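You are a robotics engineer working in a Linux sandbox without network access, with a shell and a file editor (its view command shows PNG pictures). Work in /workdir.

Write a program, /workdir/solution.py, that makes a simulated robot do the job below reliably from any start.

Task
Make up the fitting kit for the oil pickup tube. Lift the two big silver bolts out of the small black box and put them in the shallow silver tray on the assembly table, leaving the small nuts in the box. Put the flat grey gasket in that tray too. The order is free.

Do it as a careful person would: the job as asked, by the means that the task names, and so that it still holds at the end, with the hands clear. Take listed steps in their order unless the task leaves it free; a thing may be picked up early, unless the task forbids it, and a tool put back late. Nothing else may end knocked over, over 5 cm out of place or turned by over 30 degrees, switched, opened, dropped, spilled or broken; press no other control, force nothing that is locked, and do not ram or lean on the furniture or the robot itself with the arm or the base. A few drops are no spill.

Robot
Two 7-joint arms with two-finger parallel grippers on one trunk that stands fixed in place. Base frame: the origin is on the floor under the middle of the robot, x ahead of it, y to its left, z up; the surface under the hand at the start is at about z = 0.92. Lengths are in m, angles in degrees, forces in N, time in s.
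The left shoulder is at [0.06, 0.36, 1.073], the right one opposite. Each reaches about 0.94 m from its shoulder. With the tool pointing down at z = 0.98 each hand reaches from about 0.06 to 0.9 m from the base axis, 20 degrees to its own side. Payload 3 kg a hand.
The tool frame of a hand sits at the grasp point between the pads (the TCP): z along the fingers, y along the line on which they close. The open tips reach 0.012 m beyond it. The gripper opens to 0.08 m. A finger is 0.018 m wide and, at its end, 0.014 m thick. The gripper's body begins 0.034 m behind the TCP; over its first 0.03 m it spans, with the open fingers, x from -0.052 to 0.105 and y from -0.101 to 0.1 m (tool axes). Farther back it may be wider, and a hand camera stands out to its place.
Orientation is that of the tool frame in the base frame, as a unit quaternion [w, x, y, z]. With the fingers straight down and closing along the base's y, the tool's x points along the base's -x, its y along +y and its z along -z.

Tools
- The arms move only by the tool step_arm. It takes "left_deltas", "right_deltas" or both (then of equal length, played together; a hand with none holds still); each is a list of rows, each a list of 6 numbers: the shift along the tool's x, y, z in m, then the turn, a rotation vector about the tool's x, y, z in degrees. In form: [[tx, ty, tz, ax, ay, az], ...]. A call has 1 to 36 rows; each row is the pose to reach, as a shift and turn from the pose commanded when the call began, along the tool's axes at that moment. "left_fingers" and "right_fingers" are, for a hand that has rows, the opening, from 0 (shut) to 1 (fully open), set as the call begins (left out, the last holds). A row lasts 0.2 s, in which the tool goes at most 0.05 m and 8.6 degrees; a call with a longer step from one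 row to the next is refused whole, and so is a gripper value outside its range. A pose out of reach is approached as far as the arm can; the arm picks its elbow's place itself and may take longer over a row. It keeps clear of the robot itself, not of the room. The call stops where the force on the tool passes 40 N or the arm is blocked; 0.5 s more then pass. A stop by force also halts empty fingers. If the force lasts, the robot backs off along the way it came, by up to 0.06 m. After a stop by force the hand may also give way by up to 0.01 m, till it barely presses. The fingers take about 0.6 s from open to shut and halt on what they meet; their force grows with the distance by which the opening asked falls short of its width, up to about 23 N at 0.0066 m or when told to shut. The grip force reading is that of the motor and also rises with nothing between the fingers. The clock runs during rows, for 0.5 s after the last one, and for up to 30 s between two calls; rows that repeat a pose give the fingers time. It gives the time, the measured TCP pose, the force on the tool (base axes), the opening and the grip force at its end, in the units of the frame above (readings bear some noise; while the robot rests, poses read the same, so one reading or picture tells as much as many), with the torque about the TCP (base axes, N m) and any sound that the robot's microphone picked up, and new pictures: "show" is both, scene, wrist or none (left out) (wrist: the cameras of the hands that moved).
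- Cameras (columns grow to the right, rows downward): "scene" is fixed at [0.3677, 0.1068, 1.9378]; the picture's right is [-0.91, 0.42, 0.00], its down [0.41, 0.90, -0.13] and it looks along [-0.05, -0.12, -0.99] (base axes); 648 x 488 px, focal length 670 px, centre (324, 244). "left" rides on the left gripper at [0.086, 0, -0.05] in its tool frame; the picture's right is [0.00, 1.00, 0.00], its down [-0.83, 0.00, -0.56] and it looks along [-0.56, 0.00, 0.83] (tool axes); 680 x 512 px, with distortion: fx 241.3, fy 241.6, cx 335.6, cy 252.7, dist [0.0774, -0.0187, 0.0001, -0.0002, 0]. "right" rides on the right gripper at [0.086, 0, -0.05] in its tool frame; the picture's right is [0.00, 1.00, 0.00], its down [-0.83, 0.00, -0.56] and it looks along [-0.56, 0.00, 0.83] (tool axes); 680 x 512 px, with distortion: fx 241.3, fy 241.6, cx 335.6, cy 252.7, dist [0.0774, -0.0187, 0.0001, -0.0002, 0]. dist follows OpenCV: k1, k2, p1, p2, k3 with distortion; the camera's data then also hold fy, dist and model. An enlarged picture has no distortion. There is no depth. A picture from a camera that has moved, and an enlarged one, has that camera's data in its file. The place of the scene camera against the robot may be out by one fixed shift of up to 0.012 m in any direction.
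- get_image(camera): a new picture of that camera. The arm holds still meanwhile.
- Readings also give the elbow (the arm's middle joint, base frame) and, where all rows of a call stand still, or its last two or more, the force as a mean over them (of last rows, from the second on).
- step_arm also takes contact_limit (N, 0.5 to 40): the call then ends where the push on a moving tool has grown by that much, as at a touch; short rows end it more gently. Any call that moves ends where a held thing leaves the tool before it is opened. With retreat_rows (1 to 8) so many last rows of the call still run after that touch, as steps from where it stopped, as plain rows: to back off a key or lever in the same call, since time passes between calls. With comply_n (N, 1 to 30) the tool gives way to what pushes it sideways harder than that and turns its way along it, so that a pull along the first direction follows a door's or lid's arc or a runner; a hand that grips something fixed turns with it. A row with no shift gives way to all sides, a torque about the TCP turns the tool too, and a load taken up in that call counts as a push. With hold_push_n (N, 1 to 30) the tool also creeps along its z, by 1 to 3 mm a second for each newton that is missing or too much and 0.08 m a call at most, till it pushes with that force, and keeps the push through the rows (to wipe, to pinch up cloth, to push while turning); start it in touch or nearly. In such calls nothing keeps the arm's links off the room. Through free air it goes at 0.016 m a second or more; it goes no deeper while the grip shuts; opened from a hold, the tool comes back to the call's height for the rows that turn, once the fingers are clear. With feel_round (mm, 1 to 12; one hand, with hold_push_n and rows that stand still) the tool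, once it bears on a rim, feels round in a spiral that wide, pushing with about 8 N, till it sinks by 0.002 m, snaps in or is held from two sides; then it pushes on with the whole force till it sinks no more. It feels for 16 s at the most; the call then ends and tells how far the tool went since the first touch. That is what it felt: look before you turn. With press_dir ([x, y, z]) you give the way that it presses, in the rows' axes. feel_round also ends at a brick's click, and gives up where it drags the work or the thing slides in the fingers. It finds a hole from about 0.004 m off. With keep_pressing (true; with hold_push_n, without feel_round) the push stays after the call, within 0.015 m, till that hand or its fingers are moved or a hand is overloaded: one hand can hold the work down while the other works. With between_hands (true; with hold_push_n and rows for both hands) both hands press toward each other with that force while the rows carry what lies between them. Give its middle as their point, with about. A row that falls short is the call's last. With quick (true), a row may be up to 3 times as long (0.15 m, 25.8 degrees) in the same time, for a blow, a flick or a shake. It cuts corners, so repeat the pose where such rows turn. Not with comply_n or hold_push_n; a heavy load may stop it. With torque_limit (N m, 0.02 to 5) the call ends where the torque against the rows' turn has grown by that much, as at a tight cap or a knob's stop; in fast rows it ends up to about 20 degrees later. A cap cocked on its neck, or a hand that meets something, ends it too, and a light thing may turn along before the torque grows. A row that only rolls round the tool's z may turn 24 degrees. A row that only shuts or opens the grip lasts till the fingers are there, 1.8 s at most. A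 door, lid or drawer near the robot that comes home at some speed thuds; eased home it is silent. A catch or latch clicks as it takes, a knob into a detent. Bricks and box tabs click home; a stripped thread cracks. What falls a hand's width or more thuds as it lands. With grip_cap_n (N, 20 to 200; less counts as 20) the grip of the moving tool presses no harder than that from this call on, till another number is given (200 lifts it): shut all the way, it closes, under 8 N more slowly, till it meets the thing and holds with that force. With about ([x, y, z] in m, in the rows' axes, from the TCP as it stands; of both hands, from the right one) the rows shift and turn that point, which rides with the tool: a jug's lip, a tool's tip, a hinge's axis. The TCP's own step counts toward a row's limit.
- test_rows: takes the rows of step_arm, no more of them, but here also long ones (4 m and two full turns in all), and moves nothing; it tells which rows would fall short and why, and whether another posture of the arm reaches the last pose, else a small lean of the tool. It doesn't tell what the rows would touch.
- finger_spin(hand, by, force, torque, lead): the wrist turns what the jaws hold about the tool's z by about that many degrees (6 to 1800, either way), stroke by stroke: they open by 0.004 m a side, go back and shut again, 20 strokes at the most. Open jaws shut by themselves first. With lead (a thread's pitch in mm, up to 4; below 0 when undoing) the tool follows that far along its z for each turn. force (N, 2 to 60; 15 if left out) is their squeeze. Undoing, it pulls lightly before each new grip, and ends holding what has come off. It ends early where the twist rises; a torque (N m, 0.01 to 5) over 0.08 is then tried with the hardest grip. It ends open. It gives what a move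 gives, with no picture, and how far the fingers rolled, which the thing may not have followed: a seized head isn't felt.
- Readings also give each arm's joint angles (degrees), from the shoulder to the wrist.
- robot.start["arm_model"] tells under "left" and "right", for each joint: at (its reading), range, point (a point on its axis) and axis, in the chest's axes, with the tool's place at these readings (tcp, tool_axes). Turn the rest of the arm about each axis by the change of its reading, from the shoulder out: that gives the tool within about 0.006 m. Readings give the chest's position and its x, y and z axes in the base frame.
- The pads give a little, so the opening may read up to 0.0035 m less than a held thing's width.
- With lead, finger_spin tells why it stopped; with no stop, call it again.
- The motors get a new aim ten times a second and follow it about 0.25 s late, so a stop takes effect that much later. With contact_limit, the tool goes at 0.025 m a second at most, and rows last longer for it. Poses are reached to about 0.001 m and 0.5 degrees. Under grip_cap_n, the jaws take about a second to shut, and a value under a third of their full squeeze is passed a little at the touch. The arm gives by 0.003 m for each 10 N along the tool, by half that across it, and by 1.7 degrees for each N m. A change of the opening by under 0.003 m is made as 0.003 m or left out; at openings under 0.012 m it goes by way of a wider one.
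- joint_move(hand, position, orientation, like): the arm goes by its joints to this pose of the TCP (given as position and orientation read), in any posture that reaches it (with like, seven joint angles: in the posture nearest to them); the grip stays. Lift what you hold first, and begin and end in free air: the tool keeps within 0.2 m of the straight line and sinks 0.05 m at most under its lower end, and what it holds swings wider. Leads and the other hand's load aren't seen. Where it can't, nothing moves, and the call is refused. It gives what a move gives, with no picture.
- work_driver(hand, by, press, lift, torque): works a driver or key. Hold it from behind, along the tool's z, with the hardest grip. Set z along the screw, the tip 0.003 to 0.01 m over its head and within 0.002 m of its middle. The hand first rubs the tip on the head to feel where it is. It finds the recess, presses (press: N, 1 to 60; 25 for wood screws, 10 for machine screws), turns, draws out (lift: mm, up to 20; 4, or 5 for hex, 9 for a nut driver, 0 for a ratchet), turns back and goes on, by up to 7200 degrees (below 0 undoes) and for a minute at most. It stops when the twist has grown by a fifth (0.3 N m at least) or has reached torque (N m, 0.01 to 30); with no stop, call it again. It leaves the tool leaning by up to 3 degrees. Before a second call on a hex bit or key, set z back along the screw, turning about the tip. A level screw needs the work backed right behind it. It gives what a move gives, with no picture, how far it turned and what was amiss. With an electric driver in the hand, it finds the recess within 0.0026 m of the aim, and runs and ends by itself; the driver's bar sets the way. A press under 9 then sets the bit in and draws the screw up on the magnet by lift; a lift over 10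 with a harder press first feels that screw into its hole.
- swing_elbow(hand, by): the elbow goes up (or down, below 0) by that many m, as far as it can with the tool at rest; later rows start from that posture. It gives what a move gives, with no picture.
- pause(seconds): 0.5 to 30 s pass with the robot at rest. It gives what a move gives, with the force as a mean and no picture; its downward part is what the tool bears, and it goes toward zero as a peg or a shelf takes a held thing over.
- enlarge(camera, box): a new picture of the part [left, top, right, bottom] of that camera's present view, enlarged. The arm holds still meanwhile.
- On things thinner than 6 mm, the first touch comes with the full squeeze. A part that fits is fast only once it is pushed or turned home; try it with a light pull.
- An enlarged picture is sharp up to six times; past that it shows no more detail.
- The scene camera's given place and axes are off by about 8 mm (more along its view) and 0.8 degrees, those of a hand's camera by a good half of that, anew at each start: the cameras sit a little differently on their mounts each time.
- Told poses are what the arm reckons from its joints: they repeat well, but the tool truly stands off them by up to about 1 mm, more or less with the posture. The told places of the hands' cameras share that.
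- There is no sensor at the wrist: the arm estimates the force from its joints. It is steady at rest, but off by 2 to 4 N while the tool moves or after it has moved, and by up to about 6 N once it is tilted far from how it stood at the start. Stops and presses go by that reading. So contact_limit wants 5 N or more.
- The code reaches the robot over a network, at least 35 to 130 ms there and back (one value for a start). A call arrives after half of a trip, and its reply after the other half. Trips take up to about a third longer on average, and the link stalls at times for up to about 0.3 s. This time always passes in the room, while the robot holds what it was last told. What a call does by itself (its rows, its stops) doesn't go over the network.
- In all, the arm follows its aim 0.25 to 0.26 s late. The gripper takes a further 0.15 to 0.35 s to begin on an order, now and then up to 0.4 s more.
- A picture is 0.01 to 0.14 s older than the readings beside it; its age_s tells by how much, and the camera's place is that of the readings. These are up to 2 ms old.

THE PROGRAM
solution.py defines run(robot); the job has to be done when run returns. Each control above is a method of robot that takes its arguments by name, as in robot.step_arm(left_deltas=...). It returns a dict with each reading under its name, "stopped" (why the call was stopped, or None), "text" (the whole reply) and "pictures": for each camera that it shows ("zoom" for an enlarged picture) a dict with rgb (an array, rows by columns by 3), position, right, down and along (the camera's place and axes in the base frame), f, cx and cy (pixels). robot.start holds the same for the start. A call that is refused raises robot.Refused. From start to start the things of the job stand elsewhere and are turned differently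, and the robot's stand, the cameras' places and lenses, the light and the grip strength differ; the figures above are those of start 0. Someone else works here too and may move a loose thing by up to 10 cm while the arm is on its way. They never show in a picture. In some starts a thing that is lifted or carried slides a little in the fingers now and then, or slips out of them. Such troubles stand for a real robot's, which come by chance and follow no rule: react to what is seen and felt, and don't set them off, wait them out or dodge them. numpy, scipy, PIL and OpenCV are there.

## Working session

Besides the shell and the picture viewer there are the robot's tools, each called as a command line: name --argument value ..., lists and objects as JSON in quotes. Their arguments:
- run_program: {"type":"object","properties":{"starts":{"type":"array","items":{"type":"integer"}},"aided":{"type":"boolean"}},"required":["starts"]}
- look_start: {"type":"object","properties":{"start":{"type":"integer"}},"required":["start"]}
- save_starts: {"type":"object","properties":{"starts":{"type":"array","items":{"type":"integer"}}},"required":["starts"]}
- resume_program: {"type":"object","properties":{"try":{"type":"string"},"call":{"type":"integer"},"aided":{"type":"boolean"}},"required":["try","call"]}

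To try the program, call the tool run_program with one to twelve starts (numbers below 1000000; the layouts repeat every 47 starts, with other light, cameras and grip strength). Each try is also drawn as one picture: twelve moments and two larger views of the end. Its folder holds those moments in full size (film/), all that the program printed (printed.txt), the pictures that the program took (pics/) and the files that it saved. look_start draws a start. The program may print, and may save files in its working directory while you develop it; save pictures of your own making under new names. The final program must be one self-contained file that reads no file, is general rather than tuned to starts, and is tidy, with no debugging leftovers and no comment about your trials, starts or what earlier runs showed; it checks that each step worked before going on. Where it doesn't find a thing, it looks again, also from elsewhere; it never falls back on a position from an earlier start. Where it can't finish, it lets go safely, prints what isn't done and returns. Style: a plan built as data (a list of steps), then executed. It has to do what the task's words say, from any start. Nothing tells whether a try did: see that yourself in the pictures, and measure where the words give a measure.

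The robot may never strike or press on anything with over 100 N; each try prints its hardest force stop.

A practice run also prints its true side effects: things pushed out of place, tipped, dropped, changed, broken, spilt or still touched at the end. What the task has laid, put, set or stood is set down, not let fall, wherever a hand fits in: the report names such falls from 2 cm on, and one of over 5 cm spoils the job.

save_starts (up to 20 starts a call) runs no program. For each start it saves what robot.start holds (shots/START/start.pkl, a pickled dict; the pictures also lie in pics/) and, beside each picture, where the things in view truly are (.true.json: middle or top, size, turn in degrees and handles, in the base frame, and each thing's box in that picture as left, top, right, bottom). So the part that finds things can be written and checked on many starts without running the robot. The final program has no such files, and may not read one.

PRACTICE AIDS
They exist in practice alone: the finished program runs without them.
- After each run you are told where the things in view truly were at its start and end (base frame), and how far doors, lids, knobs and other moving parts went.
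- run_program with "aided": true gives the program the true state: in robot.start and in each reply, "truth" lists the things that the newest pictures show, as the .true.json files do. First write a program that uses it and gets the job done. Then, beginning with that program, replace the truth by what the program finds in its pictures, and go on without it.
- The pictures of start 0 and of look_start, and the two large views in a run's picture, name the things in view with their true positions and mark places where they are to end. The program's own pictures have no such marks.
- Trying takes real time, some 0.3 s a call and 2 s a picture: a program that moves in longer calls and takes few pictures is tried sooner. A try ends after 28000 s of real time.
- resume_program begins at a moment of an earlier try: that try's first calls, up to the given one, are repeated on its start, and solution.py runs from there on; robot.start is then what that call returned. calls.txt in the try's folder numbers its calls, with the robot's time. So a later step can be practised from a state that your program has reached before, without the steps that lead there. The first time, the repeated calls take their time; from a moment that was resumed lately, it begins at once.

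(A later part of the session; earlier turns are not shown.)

```bash
cd /workdir; mkdir -p dev; cat > dev/ov.py <<'E'
import json,pickle,glob,numpy as np,cv2
def truth(s):
    out={}
    for c in ['scene','left','right']:
        for t in json.load(open(f'/workdir/shots/{s}/pics/000_{c}.true.json'))['things']:
            out[(t['name'],tuple(t['centre']))]=t
    return list(out.values())
if __name__=='__main__':
  for s in range(37):
    d=pickle.load(open(f'shots/{s}/start.pkl','rb'))
    print('==',s,d['left_position'],d['right_position'],d['pictures']['scene']['position'],d['chest position'], d['left_orientation'])
    for t in sorted(truth(s),key=lambda t:t['name']):
        if t['name'] in('flange bolt','parts tray','flange gasket'): print('   ',t['name'],t['centre'],t.get('size'),t.get('yaw'),t.get('tilt'),t.get('foot_top_z'))
    print('    ',sorted(set(t['name'] for t in truth(s))-{'flange bolt','parts tray','flange gasket'}))
  for k in range(3):
    ims=[pickle.load(open(f'shots/{s}/start.pkl','rb'))['pictures']['scene']['rgb'][:,:,::-1] for s in range(k*12,k*12+12)]
    cv2.imwrite(f'dev/ov{k}.png',np.vstack([np.hstack(ims[i:i+3]) for i in range(0,12,3)]))
E
python3 dev/ov.py
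```

```text
== 0 [0.4711, 0.2639, 1.2438] [0.5699, -0.1848, 1.1959] [0.3677 0.1068 1.9378] [-0.0001, 0.0001, 1.073] [0.0, 0.0, 1.0, 0.0]
    flange bolt [0.365, -0.03, 0.947] [0.024, 0.022, 0.046] -90.0 0 [0.924, 0.969]
    flange bolt [0.315, 0.03, 0.947] [0.024, 0.022, 0.046] -90.0 0 [0.924, 0.969]
    flange gasket [0.578, -0.2, 0.921] [0.093, 0.038, 0.002] 119.0 0 [0.92, 0.922]
    parts tray [0.436, 0.183, 0.935] [0.16, 0.11, 0.03] 46.0 0 [0.92, 0.95]
    parts tray [0.34, 0.0, 0.947] [0.13, 0.12, 0.055] -90.0 0 [0.92, 0.975]
     ['dead blow mallet', 'empty plastic bag', 'long flange bolt', 'nut', 'oil pickup tube', 'sponge']
== 1 [0.444, 0.2773, 1.1791] [0.5853, -0.2043, 1.2153] [0.9615 0.5975 1.4203] [0.0002, -0.0, 1.073] [0.0, 0.0, 1.0, 0.0]
    flange bolt [0.415, -0.03, 0.947] [0.024, 0.022, 0.046] -90.0 0 [0.924, 0.969]
    flange bolt [0.365, 0.03, 0.947] [0.024, 0.022, 0.046] -90.0 0 [0.924, 0.969]
    flange gasket [0.671, -0.139, 0.921] [0.093, 0.038, 0.002] 145.0 0 [0.92, 0.922]
    parts tray [0.561, 0.193, 0.935] [0.16, 0.11, 0.03] 120.0 0 [0.92, 0.95]
    parts tray [0.39, 0.0, 0.947] [0.13, 0.12, 0.055] -90.0 0 [0.92, 0.975]
     ['dead blow mallet', 'empty plastic bag', 'long flange bolt', 'nut', 'oil pickup tube', 'seal bag', 'sponge']
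== 2 [0.5609, 0.272, 1.1965] [0.6206, -0.1219, 1.1898] [0.2616 0.1546 1.8831] [-0.0002, -0.0, 1.073] [0.001, 0.0, 1.0, -0.001]
    flange bolt [0.415, -0.03, 0.947] [0.024, 0.022, 0.046] -90.0 0 [0.924, 0.969]
    flange bolt [0.365, 0.03, 0.947] [0.024, 0.022, 0.046] -90.0 0 [0.924, 0.969]
    flange gasket [0.576, -0.112, 0.921] [0.093, 0.038, 0.002] -5.0 0 [0.92, 0.922]
    parts tray [0.445, 0.185, 0.935] [0.16, 0.11, 0.03] -139.0 0 [0.92, 0.95]
    parts tray [0.39, 0.0, 0.947] [0.13, 0.12, 0.055] -90.0 0 [0.92, 0.975]
     ['dead blow mallet', 'empty plastic bag', 'long flange bolt', 'nut', 'oil pickup tube', 'seal bag', 'sponge']
== 3 [0.4572, 0.2584, 1.2265] [0.5578, -0.1554, 1.2311] [0.1973 0.0302 1.8729] [-0.0001, 0.0, 1.0732] [0.002, 0.001, 1.0, 0.0]
    flange bolt [0.415, -0.03, 0.947] [0.024, 0.022, 0.046] -90.0 0 [0.924, 0.969]
    flange bolt [0.365, 0.03, 0.947] [0.024, 0.022, 0.046] -90.0 0 [0.924, 0.969]
    flange gasket [0.586, -0.103, 0.921] [0.093, 0.038, 0.002] -10.0 0 [0.92, 0.922]
    parts tray [0.538, 0.204, 0.935] [0.16, 0.11, 0.03] -34.0 0 [0.92, 0.95]
    parts tray [0.39, 0.0, 0.947] [0.13, 0.12, 0.055] -90.0 0 [0.92, 0.975]
     ['dead blow mallet', 'empty plastic bag', 'nut', 'oil pickup tube', 'seal bag', 'sponge']
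== 4 [0.5386, 0.2867, 1.1748] [0.4796, -0.2006, 1.2001] [0.6308 0.137  1.9551] [-0.0001, 0.0001, 1.073] [0.0, 0.0, 1.0, 0.0]
    flange bolt [0.465, -0.03, 0.947] [0.024, 0.022, 0.046] -90.0 0 [0.924, 0.969]
    flange bolt [0.415, 0.03, 0.947] [0.024, 0.022, 0.046] -90.0 0 [0.924, 0.969]
    flange gasket [0.778, -0.163, 0.921] [0.093, 0.038, 0.002] -151.0 0 [0.92, 0.922]
    parts tray [0.536, 0.179, 0.935] [0.16, 0.11, 0.03] -29.0 0 [0.92, 0.95]
    parts tray [0.44, 0.0, 0.947] [0.13, 0.12, 0.055] -90.0 0 [0.92, 0.975]
     ['dead blow mallet', 'empty plastic bag', 'nut', 'piston', 'seal bag', 'sponge']
== 5 [0.6135, 0.1638, 1.2168] [0.5044, -0.1903, 1.1914] [0.102  0.0916 2.2343] [-0.0, 0.0001, 1.0729] [0.0, 0.0, 1.0, 0.0]
    flange bolt [0.365, 0.02, 0.947] [0.024, 0.022, 0.046] -90.0 0 [0.924, 0.969]
    flange bolt [0.315, 0.08, 0.947] [0.024, 0.022, 0.046] -90.0 0 [0.924, 0.969]
    flange bolt [0.914, 0.051, 0.938] [0.014, 0.014, 0.036] -52.0 0 [0.92, 0.956]
    flange bolt [0.913, 0.036, 0.938] [0.014, 0.014, 0.036] -48.0 0 [0.92, 0.956]
    flange gasket [0.678, -0.12, 0.921] [0.093, 0.038, 0.002] 123.0 0 [0.92, 0.922]
    parts tray [0.544, -0.063, 0.935] [0.16, 0.11, 0.03] -6.0 0 [0.92, 0.95]
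    parts tray [0.34, 0.05, 0.947] [0.13, 0.12, 0.055] -90.0 0 [0.92, 0.975]
     ['dead blow mallet', 'empty plastic bag', 'lid', 'nut', 'oil pickup tube', 'seal bag', 'water bottle']
== 6 [0.4534, 0.2413, 1.237] [0.6278, -0.2006, 1.2044] [0.9786 0.3209 1.6106] [0.0, -0.0001, 1.0731] [0.0, 0.0, 1.0, 0.0]
    flange bolt [0.365, 0.02, 0.947] [0.024, 0.022, 0.046] -90.0 0 [0.924, 0.969]
    flange bolt [0.315, 0.08, 0.947] [0.024, 0.022, 0.046] -90.0 0 [0.924, 0.969]
    flange gasket [0.696, -0.093, 0.921] [0.093, 0.038, 0.002] 78.0 0 [0.92, 0.922]
    parts tray [0.482, 0.012, 0.935] [0.16, 0.11, 0.03] 80.0 0 [0.92, 0.95]
    parts tray [0.34, 0.05, 0.947] [0.13, 0.12, 0.055] -90.0 0 [0.92, 0.975]
     ['empty plastic bag', 'long flange bolt', 'nut', 'oil pickup tube', 'seal bag']
== 7 [0.4927, 0.1824, 1.2184] [0.5827, -0.3551, 1.2022] [0.5539 0.1424 1.8261] [0.0001, 0.0, 1.0731] [0.0, 0.0, 1.0, 0.0]
    flange bolt [0.415, -0.03, 0.947] [0.024, 0.022, 0.046] -90.0 0 [0.924, 0.969]
    flange bolt [0.365, 0.03, 0.947] [0.024, 0.022, 0.046] -90.0 0 [0.924, 0.969]
    flange gasket [0.544, -0.162, 0.921] [0.093, 0.038, 0.002] -23.0 0 [0.92, 0.922]
    parts tray [0.558, 0.0, 0.935] [0.16, 0.11, 0.03] -84.0 0 [0.92, 0.95]
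    parts tray [0.39, 0.0, 0.947] [0.13, 0.12, 0.055] -90.0 0 [0.92, 0.975]
     ['dead blow mallet', 'empty plastic bag', 'nut', 'seal bag', 'sponge']
== 8 [0.5491, 0.1072, 1.232] [0.4583, -0.3376, 1.1668] [ 0.2755 -0.1521  1.8761] [0.0, 0.0, 1.0729] [0.0, 0.0, 1.0, 0.0]
    flange bolt [0.465, -0.03, 0.947] [0.024, 0.022, 0.046] -90.0 0 [0.924, 0.969]
    flange bolt [0.415, 0.03, 0.947] [0.024, 0.022, 0.046] -90.0 0 [0.924, 0.969]
    flange gasket [0.768, -0.098, 0.921] [0.093, 0.038, 0.002] -76.0 0 [0.92, 0.922]
    parts tray [0.544, -0.15, 0.935] [0.16, 0.11, 0.03] 7.0 0 [0.92, 0.95]
    parts tray [0.44, 0.0, 0.947] [0.13, 0.12, 0.055] -90.0 0 [0.92, 0.975]
     ['empty plastic bag', 'nut', 'seal bag']
== 9 [0.537, 0.0872, 1.1743] [0.5341, -0.4247, 1.191] [ 0.3314 -0.149   1.945 ] [-0.0001, -0.0, 1.073] [0.0, 0.0, 1.0, 0.0]
    flange bolt [0.365, -0.03, 0.947] [0.024, 0.022, 0.046] -90.0 0 [0.924, 0.969]
    flange bolt [0.315, 0.03, 0.947] [0.024, 0.022, 0.046] -90.0 0 [0.924, 0.969]
    flange gasket [0.683, -0.147, 0.921] [0.093, 0.038, 0.002] -129.0 0 [0.92, 0.922]
    parts tray [0.535, -0.171, 0.935] [0.16, 0.11, 0.03] -118.0 0 [0.92, 0.95]
    parts tray [0.34, 0.0, 0.947] [0.13, 0.12, 0.055] -90.0 0 [0.92, 0.975]
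     ['dead blow mallet', 'empty plastic bag', 'long flange bolt', 'nut', 'oil pickup tube', 'seal bag']
== 10 [0.5899, 0.1851, 1.2264] [0.5305, -0.3153, 1.164] [0.4821 0.0269 1.8633] [-0.0001, 0.0001, 1.0732] [0.0, 0.0, 1.0, 0.0]
    flange bolt [0.415, -0.03, 0.947] [0.024, 0.022, 0.046] -90.0 0 [0.924, 0.969]
    flange bolt [0.365, 0.03, 0.947] [0.024, 0.022, 0.046] -90.0 0 [0.924, 0.969]
    flange gasket [0.563, -0.194, 0.921] [0.093, 0.038, 0.002] 74.0 0 [0.92, 0.922]
    parts tray [0.58, 0.005, 0.935] [0.16, 0.11, 0.03] -97.0 0 [0.92, 0.95]
    parts tray [0.39, 0.0, 0.947] [0.13, 0.12, 0.055] -90.0 0 [0.92, 0.975]
     ['dead blow mallet', 'empty plastic bag', 'lid', 'nut', 'seal bag', 'sponge']
== 11 [0.5176, 0.2169, 1.2604] [0.6188, -0.29, 1.1929] [ 0.4162 -0.1039  1.8527] [-0.0001, 0.0, 1.0728] [0.0, 0.0, 1.0, 0.0]
    flange bolt [0.465, 0.02, 0.947] [0.024, 0.022, 0.046] -90.0 0 [0.924, 0.969]
    flange bolt [0.415, 0.08, 0.947] [0.024, 0.022, 0.046] -90.0 0 [0.924, 0.969]
    flange gasket [0.598, -0.094, 0.921] [0.093, 0.038, 0.002] -82.0 0 [0.92, 0.922]
    parts tray [0.61, 0.03, 0.935] [0.16, 0.11, 0.03] 0.0 0 [0.92, 0.95]
    parts tray [0.44, 0.05, 0.947] [0.13, 0.12, 0.055] -90.0 0 [0.92, 0.975]
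     ['empty plastic bag', 'nut', 'seal bag']
== 12 [0.4812, 0.2594, 1.2066] [0.5375, -0.1552, 1.2367] [0.5455 0.0331 1.9521] [-0.0001, 0.0001, 1.073] [0.0, 0.0, 1.0, 0.0]
    flange bolt [0.415, 0.02, 0.947] [0.024, 0.022, 0.046] -90.0 0 [0.924, 0.969]
    flange bolt [0.365, 0.08, 0.947] [0.024, 0.022, 0.046] -90.0 0 [0.924, 0.969]
    flange gasket [0.722, -0.151, 0.921] [0.093, 0.038, 0.002] 139.0 0 [0.92, 0.922]
    parts tray [0.545, 0.116, 0.935] [0.16, 0.11, 0.03] -80.0 0 [0.92, 0.95]
    parts tray [0.39, 0.05, 0.947] [0.13, 0.12, 0.055] -90.0 0 [0.92, 0.975]
     ['dead blow mallet', 'empty plastic bag', 'nut', 'oil pickup tube', 'seal bag', 'sponge']
== 13 [0.5297, 0.0931, 1.1877] [0.4096, -0.3221, 1.2055] [ 0.3957 -0.2526  1.9091] [-0.0001, 0.0002, 1.073] [0.0, 0.0, 1.0, 0.0]
    flange bolt [0.415, -0.03, 0.947] [0.024, 0.022, 0.046] -90.0 0 [0.924, 0.969]
    flange bolt [0.365, 0.03, 0.947] [0.024, 0.022, 0.046] -90.0 0 [0.924, 0.969]
    flange gasket [0.746, -0.195, 0.921] [0.093, 0.038, 0.002] -58.0 0 [0.92, 0.922]
    parts tray [0.592, -0.144, 0.935] [0.16, 0.11, 0.03] 20.0 0 [0.92, 0.95]
    parts tray [0.39, 0.0, 0.947] [0.13, 0.12, 0.055] -90.0 0 [0.92, 0.975]
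     ['dead blow mallet', 'empty plastic bag', 'nut', 'oil pickup tube', 'seal bag']
== 14 [0.6361, 0.2237, 1.2479] [0.5313, -0.3473, 1.251] [ 0.192  -0.1781  1.8642] [0.0001, -0.0001, 1.0729] [0.0, 0.0, 1.0, 0.0]
    flange bolt [0.415, 0.02, 0.947] [0.024, 0.022, 0.046] -90.0 0 [0.924, 0.969]
    flange bolt [0.365, 0.08, 0.947] [0.024, 0.022, 0.046] -90.0 0 [0.924, 0.969]
    flange gasket [0.728, -0.135, 0.921] [0.093, 0.038, 0.002] -23.0 0 [0.92, 0.922]
    parts tray [0.585, -0.121, 0.935] [0.16, 0.11, 0.03] -108.0 0 [0.92, 0.95]
    parts tray [0.39, 0.05, 0.947] [0.13, 0.12, 0.055] -90.0 0 [0.92, 0.975]
     ['dead blow mallet', 'empty plastic bag', 'lid', 'nut', 'oil pickup tube', 'seal bag', 'water bottle']
== 15 [0.4811, 0.3076, 1.2557] [0.6367, -0.2101, 1.1598] [0.6856 0.217  1.9045] [-0.0, 0.0, 1.0731] [-0.001, -0.001, 1.0, 0.0]
    flange bolt [0.415, 0.02, 0.947] [0.024, 0.022, 0.046] -90.0 0 [0.924, 0.969]
    flange bolt [0.365, 0.08, 0.947] [0.024, 0.022, 0.046] -90.0 0 [0.924, 0.969]
    flange bolt [0.963, -0.104, 0.939] [0.014, 0.014, 0.037] -75.0 0 [0.92, 0.957]
    flange gasket [0.692, -0.153, 0.921] [0.093, 0.038, 0.002] 154.0 0 [0.92, 0.922]
    parts tray [0.505, 0.237, 0.935] [0.16, 0.11, 0.03] -149.0 0 [0.92, 0.95]
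     ['empty plastic bag', 'long flange bolt', 'nut', 'oil pickup tube']
== 16 [0.4567, 0.2882, 1.2248] [0.5227, -0.1066, 1.1618] [0.2709 0.1543 1.9121] [-0.0002, 0.0001, 1.0731] [0.0, 0.0, 1.0, 0.0]
    flange bolt [0.365, 0.02, 0.947] [0.024, 0.022, 0.046] -90.0 0 [0.924, 0.969]
    flange bolt [0.315, 0.08, 0.947] [0.024, 0.022, 0.046] -90.0 0 [0.924, 0.969]
    flange gasket [0.571, -0.127, 0.921] [0.093, 0.038, 0.002] -21.0 0 [0.92, 0.922]
    parts tray [0.517, 0.198, 0.935] [0.16, 0.11, 0.03] -95.0 0 [0.92, 0.95]
    parts tray [0.34, 0.05, 0.947] [0.13, 0.12, 0.055] -90.0 0 [0.92, 0.975]
     ['dead blow mallet', 'empty plastic bag', 'long flange bolt', 'nut', 'oil pickup tube', 'seal bag', 'sponge']
== 17 [0.5926, 0.295, 1.2182] [0.4837, -0.2319, 1.184] [0.4324 0.1144 1.8913] [0.0, -0.0001, 1.073] [0.0, 0.0, 1.0, 0.0]
    flange bolt [0.465, -0.08, 0.947] [0.024, 0.022, 0.046] -90.0 0 [0.924, 0.969]
    flange bolt [0.415, -0.02, 0.947] [0.024, 0.022, 0.046] -90.0 0 [0.924, 0.969]
    flange gasket [0.585, -0.193, 0.921] [0.093, 0.038, 0.002] 11.0 0 [0.92, 0.922]
    parts tray [0.598, 0.128, 0.935] [0.16, 0.11, 0.03] 176.0 0 [0.92, 0.95]
    parts tray [0.44, -0.05, 0.947] [0.13, 0.12, 0.055] -90.0 0 [0.92, 0.975]
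     ['dead blow mallet', 'empty plastic bag', 'nut', 'piston', 'seal bag', 'sponge']
== 18 [0.4789, 0.0765, 1.2573] [0.438, -0.2996, 1.2124] [ 0.2226 -0.7752  1.5129] [-0.0, 0.0001, 1.0729] [-0.001, 0.0, 1.0, 0.0]
    flange bolt [0.415, -0.03, 0.947] [0.024, 0.022, 0.046] -90.0 0 [0.924, 0.969]
    flange bolt [0.365, 0.03, 0.947] [0.024, 0.022, 0.046] -90.0 0 [0.924, 0.969]
    flange gasket [0.703, -0.145, 0.921] [0.093, 0.038, 0.002] 8.0 0 [0.92, 0.922]
    parts tray [0.536, -0.179, 0.935] [0.16, 0.11, 0.03] 164.0 0 [0.92, 0.95]
    parts tray [0.39, 0.0, 0.947] [0.13, 0.12, 0.055] -90.0 0 [0.92, 0.975]
     ['empty plastic bag', 'nut', 'seal bag']
== 19 [0.475, 0.0983, 1.1918] [0.5537, -0.4265, 1.2016] [ 0.2631 -0.1385  1.9075] [0.0, -0.0001, 1.073] [0.0, 0.0, 1.0, 0.0]
    flange bolt [0.365, -0.08, 0.947] [0.024, 0.022, 0.046] -90.0 0 [0.924, 0.969]
    flange bolt [0.315, -0.02, 0.947] [0.024, 0.022, 0.046] -90.0 0 [0.924, 0.969]
    flange gasket [0.677, -0.243, 0.921] [0.093, 0.038, 0.002] -91.0 0 [0.92, 0.922]
    parts tray [0.548, -0.165, 0.935] [0.16, 0.11, 0.03] 51.0 0 [0.92, 0.95]
    parts tray [0.34, -0.05, 0.947] [0.13, 0.12, 0.055] -90.0 0 [0.92, 0.975]
     ['dead blow mallet', 'empty plastic bag', 'nut', 'seal bag', 'sponge']
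== 20 [0.6199, 0.2515, 1.2374] [0.4879, -0.1966, 1.1656] [0.3772 0.1174 1.9194] [-0.0002, -0.0001, 1.0728] [0.0, 0.0, 1.0, 0.0]
    flange bolt [0.415, -0.03, 0.947] [0.024, 0.022, 0.046] -90.0 0 [0.924, 0.969]
    flange bolt [0.365, 0.03, 0.947] [0.024, 0.022, 0.046] -90.0 0 [0.924, 0.969]
    flange gasket [0.642, -0.162, 0.921] [0.093, 0.038, 0.002] -76.0 0 [0.92, 0.922]
    parts tray [0.56, -0.02, 0.935] [0.16, 0.11, 0.03] 0.0 0 [0.92, 0.95]
    parts tray [0.39, 0.0, 0.947] [0.13, 0.12, 0.055] -90.0 0 [0.92, 0.975]
     ['dead blow mallet', 'empty plastic bag', 'lid', 'nut', 'oil pickup tube', 'seal bag', 'sponge', 'water bottle']
== 21 [0.5707, 0.2623, 1.1995] [0.5435, -0.1981, 1.2508] [0.5232 0.2731 1.9197] [-0.0001, 0.0001, 1.073] [0.0, 0.001, 1.0, 0.0]
    flange bolt [0.465, -0.03, 0.947] [0.024, 0.022, 0.046] -90.0 0 [0.924, 0.969]
    flange bolt [0.415, 0.03, 0.947] [0.024, 0.022, 0.046] -90.0 0 [0.924, 0.969]
    flange gasket [0.768, -0.148, 0.921] [0.093, 0.038, 0.002] 118.0 0 [0.92, 0.922]
    parts tray [0.608, 0.064, 0.935] [0.16, 0.11, 0.03] -77.0 0 [0.92, 0.95]
    parts tray [0.44, 0.0, 0.947] [0.13, 0.12, 0.055] -90.0 0 [0.92, 0.975]
     ['dead blow mallet', 'empty plastic bag', 'nut', 'piston', 'seal bag', 'sponge']
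== 22 [0.6039, 0.3357, 1.171] [0.4758, -0.0954, 1.2572] [0.6022 0.1849 1.933 ] [0.0, 0.0002, 1.0732] [0.0, -0.001, 1.0, -0.001]
    flange bolt [0.365, -0.03, 0.947] [0.024, 0.022, 0.046] -90.0 0 [0.924, 0.969]
    flange bolt [0.315, 0.03, 0.947] [0.024, 0.022, 0.046] -90.0 0 [0.924, 0.969]
    flange gasket [0.653, -0.135, 0.921] [0.093, 0.038, 0.002] 39.0 0 [0.92, 0.922]
    parts tray [0.51, 0.193, 0.935] [0.16, 0.11, 0.03] 47.0 0 [0.92, 0.95]
    parts tray [0.34, 0.0, 0.947] [0.13, 0.12, 0.055] -90.0 0 [0.92, 0.975]
     ['dead blow mallet', 'empty plastic bag', 'exhaust valve', 'lid', 'nut', 'piston', 'seal bag', 'sponge', 'water bottle']
== 23 [0.4736, 0.3934, 1.1916] [0.6054, -0.0886, 1.2271] [0.5681 0.2931 1.9359] [0.0001, -0.0, 1.073] [0.0, 0.0, 1.0, 0.0]
    flange bolt [0.365, 0.02, 0.947] [0.024, 0.022, 0.046] -90.0 0 [0.924, 0.969]
    flange bolt [0.315, 0.08, 0.947] [0.024, 0.022, 0.046] -90.0 0 [0.924, 0.969]
    flange gasket [0.683, -0.043, 0.921] [0.093, 0.038, 0.002] 155.0 0 [0.92, 0.922]
    parts tray [0.419, 0.241, 0.935] [0.16, 0.11, 0.03] 180.0 0 [0.92, 0.95]
     ['dead blow mallet', 'empty plastic bag', 'long flange bolt', 'nut', 'oil pickup tube', 'piston', 'seal bag', 'sponge']
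== 24 [0.4802, 0.237, 1.1621] [0.6137, -0.2732, 1.212] [1.0384 0.2053 1.6574] [0.0001, -0.0001, 1.073] [0.0, 0.0, 1.0, 0.0]
    flange bolt [0.415, -0.03, 0.947] [0.024, 0.022, 0.046] -90.0 0 [0.924, 0.969]
    flange bolt [0.365, 0.03, 0.947] [0.024, 0.022, 0.046] -90.0 0 [0.924, 0.969]
    flange gasket [0.713, -0.197, 0.921] [0.093, 0.038, 0.002] -164.0 0 [0.92, 0.922]
    parts tray [0.56, 0.125, 0.935] [0.16, 0.11, 0.03] -157.0 0 [0.92, 0.95]
    parts tray [0.39, 0.0, 0.947] [0.13, 0.12, 0.055] -90.0 0 [0.92, 0.975]
     ['dead blow mallet', 'empty plastic bag', 'long flange bolt', 'nut', 'oil pickup tube', 'seal bag', 'sponge']
== 25 [0.6142, 0.1852, 1.2394] [0.5619, -0.3504, 1.1842] [0.3872 0.1238 1.9015] [0.0001, -0.0, 1.073] [0.0, 0.0, 1.0, 0.0]
    flange bolt [0.415, -0.03, 0.947] [0.024, 0.022, 0.046] -90.0 0 [0.924, 0.969]
    flange bolt [0.365, 0.03, 0.947] [0.024, 0.022, 0.046] -90.0 0 [0.924, 0.969]
    flange gasket [0.741, -0.206, 0.921] [0.093, 0.038, 0.002] -96.0 0 [0.92, 0.922]
    parts tray [0.603, -0.155, 0.935] [0.16, 0.11, 0.03] -42.0 0 [0.92, 0.95]
    parts tray [0.39, 0.0, 0.947] [0.13, 0.12, 0.055] -90.0 0 [0.92, 0.975]
     ['dead blow mallet', 'empty plastic bag', 'lid', 'nut', 'seal bag', 'sponge']
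== 26 [0.5976, 0.0929, 1.1584] [0.5801, -0.352, 1.1739] [ 0.7138 -0.2768  1.8908] [-0.0001, -0.0, 1.0731] [0.001, 0.0, 1.0, 0.0]
    flange bolt [0.465, -0.03, 0.947] [0.024, 0.022, 0.046] -90.0 0 [0.924, 0.969]
    flange bolt [0.415, 0.03, 0.947] [0.024, 0.022, 0.046] -90.0 0 [0.924, 0.969]
    flange gasket [0.806, -0.167, 0.921] [0.093, 0.038, 0.002] -114.0 0 [0.92, 0.922]
    parts tray [0.642, -0.173, 0.935] [0.16, 0.11, 0.03] 100.0 0 [0.92, 0.95]
    parts tray [0.44, 0.0, 0.947] [0.13, 0.12, 0.055] -90.0 0 [0.92, 0.975]
     ['dead blow mallet', 'empty plastic bag', 'nut', 'oil pickup tube', 'seal bag']
== 27 [0.5471, 0.0639, 1.2569] [0.5213, -0.4238, 1.2158] [ 0.2723 -0.1404  1.8835] [-0.0001, 0.0001, 1.073] [0.0, 0.0, 1.0, 0.0]
    flange bolt [0.415, -0.08, 0.947] [0.024, 0.022, 0.046] -90.0 0 [0.924, 0.969]
    flange bolt [0.365, -0.02, 0.947] [0.024, 0.022, 0.046] -90.0 0 [0.924, 0.969]
    flange gasket [0.627, -0.25, 0.921] [0.093, 0.038, 0.002] -94.0 0 [0.92, 0.922]
    parts tray [0.462, -0.225, 0.935] [0.16, 0.11, 0.03] 134.0 0 [0.92, 0.95]
    parts tray [0.39, -0.05, 0.947] [0.13, 0.12, 0.055] -90.0 0 [0.92, 0.975]
     ['empty plastic bag', 'nut', 'seal bag']
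== 28 [0.6193, 0.2916, 1.2199] [0.4971, -0.1843, 1.2255] [ 0.4455 -0.1398  1.9288] [0.0001, -0.0001, 1.073] [0.0, 0.0, 1.0, 0.0]
    flange bolt [0.465, -0.03, 0.947] [0.024, 0.022, 0.046] -90.0 0 [0.924, 0.969]
    flange bolt [0.415, 0.03, 0.947] [0.024, 0.022, 0.046] -90.0 0 [0.924, 0.969]
    flange gasket [0.696, -0.201, 0.921] [0.093, 0.038, 0.002] -179.0 0 [0.92, 0.922]
    parts tray [0.608, 0.192, 0.935] [0.16, 0.11, 0.03] 44.0 0 [0.92, 0.95]
    parts tray [0.44, 0.0, 0.947] [0.13, 0.12, 0.055] -90.0 0 [0.92, 0.975]
     ['dead blow mallet', 'empty plastic bag', 'lid', 'nut', 'piston', 'seal bag', 'sponge']
== 29 [0.6296, 0.2462, 1.2088] [0.5944, -0.2704, 1.1801] [0.1271 0.0947 1.8338] [-0.0, 0.0001, 1.073] [0.0, 0.0, 1.0, 0.0]
    flange bolt [0.465, -0.08, 0.947] [0.024, 0.022, 0.046] -90.0 0 [0.924, 0.969]
    flange bolt [0.415, -0.02, 0.947] [0.024, 0.022, 0.046] -90.0 0 [0.924, 0.969]
    flange gasket [0.65, -0.187, 0.921] [0.093, 0.038, 0.002] -13.0 0 [0.92, 0.922]
    parts tray [0.611, 0.114, 0.935] [0.16, 0.11, 0.03] -67.0 0 [0.92, 0.95]
    parts tray [0.44, -0.05, 0.947] [0.13, 0.12, 0.055] -90.0 0 [0.92, 0.975]
     ['dead blow mallet', 'empty plastic bag', 'lid', 'nut', 'oil pickup tube', 'piston', 'seal bag', 'sponge']
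== 30 [0.613, 0.1376, 1.1656] [0.4711, -0.3356, 1.1802] [0.3411 0.1335 1.8589] [-0.0001, -0.0, 1.0729] [0.0, 0.0, 1.0, 0.0]
    flange bolt [0.465, -0.03, 0.947] [0.024, 0.022, 0.046] -90.0 0 [0.924, 0.969]
    flange bolt [0.415, 0.03, 0.947] [0.024, 0.022, 0.046] -90.0 0 [0.924, 0.969]
    flange gasket [0.754, -0.181, 0.921] [0.093, 0.038, 0.002] -61.0 0 [0.92, 0.922]
    parts tray [0.598, -0.12, 0.935] [0.16, 0.11, 0.03] -66.0 0 [0.92, 0.95]
    parts tray [0.44, 0.0, 0.947] [0.13, 0.12, 0.055] -90.0 0 [0.92, 0.975]
     ['dead blow mallet', 'empty plastic bag', 'nut', 'oil pickup tube', 'seal bag', 'sponge']
== 31 [0.478, 0.2021, 1.1922] [0.5854, -0.2903, 1.2444] [ 0.4528 -0.1182  1.8487] [0.0, 0.0001, 1.073] [0.0, 0.001, 1.0, 0.0]
    flange bolt [0.465, 0.02, 0.947] [0.024, 0.022, 0.046] -90.0 0 [0.924, 0.969]
    flange bolt [0.415, 0.08, 0.947] [0.024, 0.022, 0.046] -90.0 0 [0.924, 0.969]
    flange gasket [0.656, 0.013, 0.921] [0.093, 0.038, 0.002] -79.0 0 [0.92, 0.922]
    parts tray [0.544, -0.141, 0.935] [0.16, 0.11, 0.03] -170.0 0 [0.92, 0.95]
    parts tray [0.44, 0.05, 0.947] [0.13, 0.12, 0.055] -90.0 0 [0.92, 0.975]
     ['empty plastic bag', 'nut', 'seal bag']
== 32 [0.4839, 0.2198, 1.2243] [0.4864, -0.233, 1.1689] [ 0.5098 -0.18    1.8815] [0.0001, -0.0001, 1.073] [0.001, 0.001, 1.0, 0.0]
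    flange bolt [0.415, -0.03, 0.947] [0.024, 0.022, 0.046] -90.0 0 [0.924, 0.969]
    flange bolt [0.365, 0.03, 0.947] [0.024, 0.022, 0.046] -90.0 0 [0.924, 0.969]
    flange gasket [0.692, -0.101, 0.921] [0.093, 0.038, 0.002] 63.0 0 [0.92, 0.922]
    parts tray [0.535, -0.033, 0.935] [0.16, 0.11, 0.03] -92.0 0 [0.92, 0.95]
    parts tray [0.39, 0.0, 0.947] [0.13, 0.12, 0.055] -90.0 0 [0.92, 0.975]
     ['dead blow mallet', 'empty plastic bag', 'nut', 'seal bag', 'sponge']
== 33 [0.5489, 0.1601, 1.1568] [0.5714, -0.3708, 1.1901] [ 0.4619 -0.2537  1.8945] [-0.0, 0.0001, 1.073] [0.0, 0.0, 1.0, 0.0]
    flange bolt [0.415, -0.03, 0.947] [0.024, 0.022, 0.046] -90.0 0 [0.924, 0.969]
    flange bolt [0.365, 0.03, 0.947] [0.024, 0.022, 0.046] -90.0 0 [0.924, 0.969]
    flange gasket [0.723, -0.194, 0.921] [0.093, 0.038, 0.002] 83.0 0 [0.92, 0.922]
    parts tray [0.548, -0.108, 0.935] [0.16, 0.11, 0.03] -82.0 0 [0.92, 0.95]
    parts tray [0.39, 0.0, 0.947] [0.13, 0.12, 0.055] -90.0 0 [0.92, 0.975]
     ['dead blow mallet', 'empty plastic bag', 'nut', 'oil pickup tube', 'seal bag', 'sponge']
== 34 [0.4768, 0.0913, 1.2162] [0.5812, -0.3568, 1.2543] [ 0.8102 -0.2687  2.2098] [-0.0, -0.0, 1.0729] [0.0, 0.0, 1.0, 0.0]
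    flange bolt [0.415, -0.03, 0.947] [0.024, 0.022, 0.046] -90.0 0 [0.924, 0.969]
    flange bolt [0.365, 0.03, 0.947] [0.024, 0.022, 0.046] -90.0 0 [0.924, 0.969]
    flange gasket [0.744, -0.188, 0.921] [0.093, 0.038, 0.002] -77.0 0 [0.92, 0.922]
    parts tray [0.615, -0.157, 0.935] [0.16, 0.11, 0.03] 68.0 0 [0.92, 0.95]
    parts tray [0.39, 0.0, 0.947] [0.13, 0.12, 0.055] -90.0 0 [0.92, 0.975]
     ['empty plastic bag', 'nut', 'seal bag']
== 35 [0.6631, 0.2022, 1.1577] [0.5594, -0.4067, 1.2524] [0.5562 0.0136 1.912 ] [0.0, -0.0001, 1.0729] [0.0, 0.0, 1.0, 0.0]
    flange bolt [0.415, -0.03, 0.947] [0.024, 0.022, 0.046] -90.0 0 [0.924, 0.969]
    flange bolt [0.365, 0.03, 0.947] [0.024, 0.022, 0.046] -90.0 0 [0.924, 0.969]
    flange gasket [0.56, -0.024, 0.921] [0.093, 0.038, 0.002] 151.0 0 [0.92, 0.922]
    parts tray [0.509, -0.202, 0.935] [0.16, 0.11, 0.03] 3.0 0 [0.92, 0.95]
    parts tray [0.39, 0.0, 0.947] [0.13, 0.12, 0.055] -90.0 0 [0.92, 0.975]
     ['dead blow mallet', 'empty plastic bag', 'lid', 'nut', 'oil pickup tube', 'seal bag', 'sponge', 'thick flange bolt', 'water bottle']
== 36 [0.4779, 0.1902, 1.2433] [0.6235, -0.3133, 1.2487] [ 0.1775 -0.0599  1.8937] [-0.0001, 0.0, 1.0729] [0.0, 0.0, 1.0, 0.0]
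    flange bolt [0.415, -0.08, 0.947] [0.024, 0.022, 0.046] -90.0 0 [0.924, 0.969]
    flange bolt [0.365, -0.02, 0.947] [0.024, 0.022, 0.046] -90.0 0 [0.924, 0.969]
    flange gasket [0.573, -0.24, 0.921] [0.093, 0.038, 0.002] 122.0 0 [0.92, 0.922]
    parts tray [0.555, 0.129, 0.935] [0.16, 0.11, 0.03] 116.0 0 [0.92, 0.95]
    parts tray [0.39, -0.05, 0.947] [0.13, 0.12, 0.055] -90.0 0 [0.92, 0.975]
     ['dead blow mallet', 'empty plastic bag', 'long flange bolt', 'nut', 'oil pickup tube', 'seal bag', 'sponge']
```

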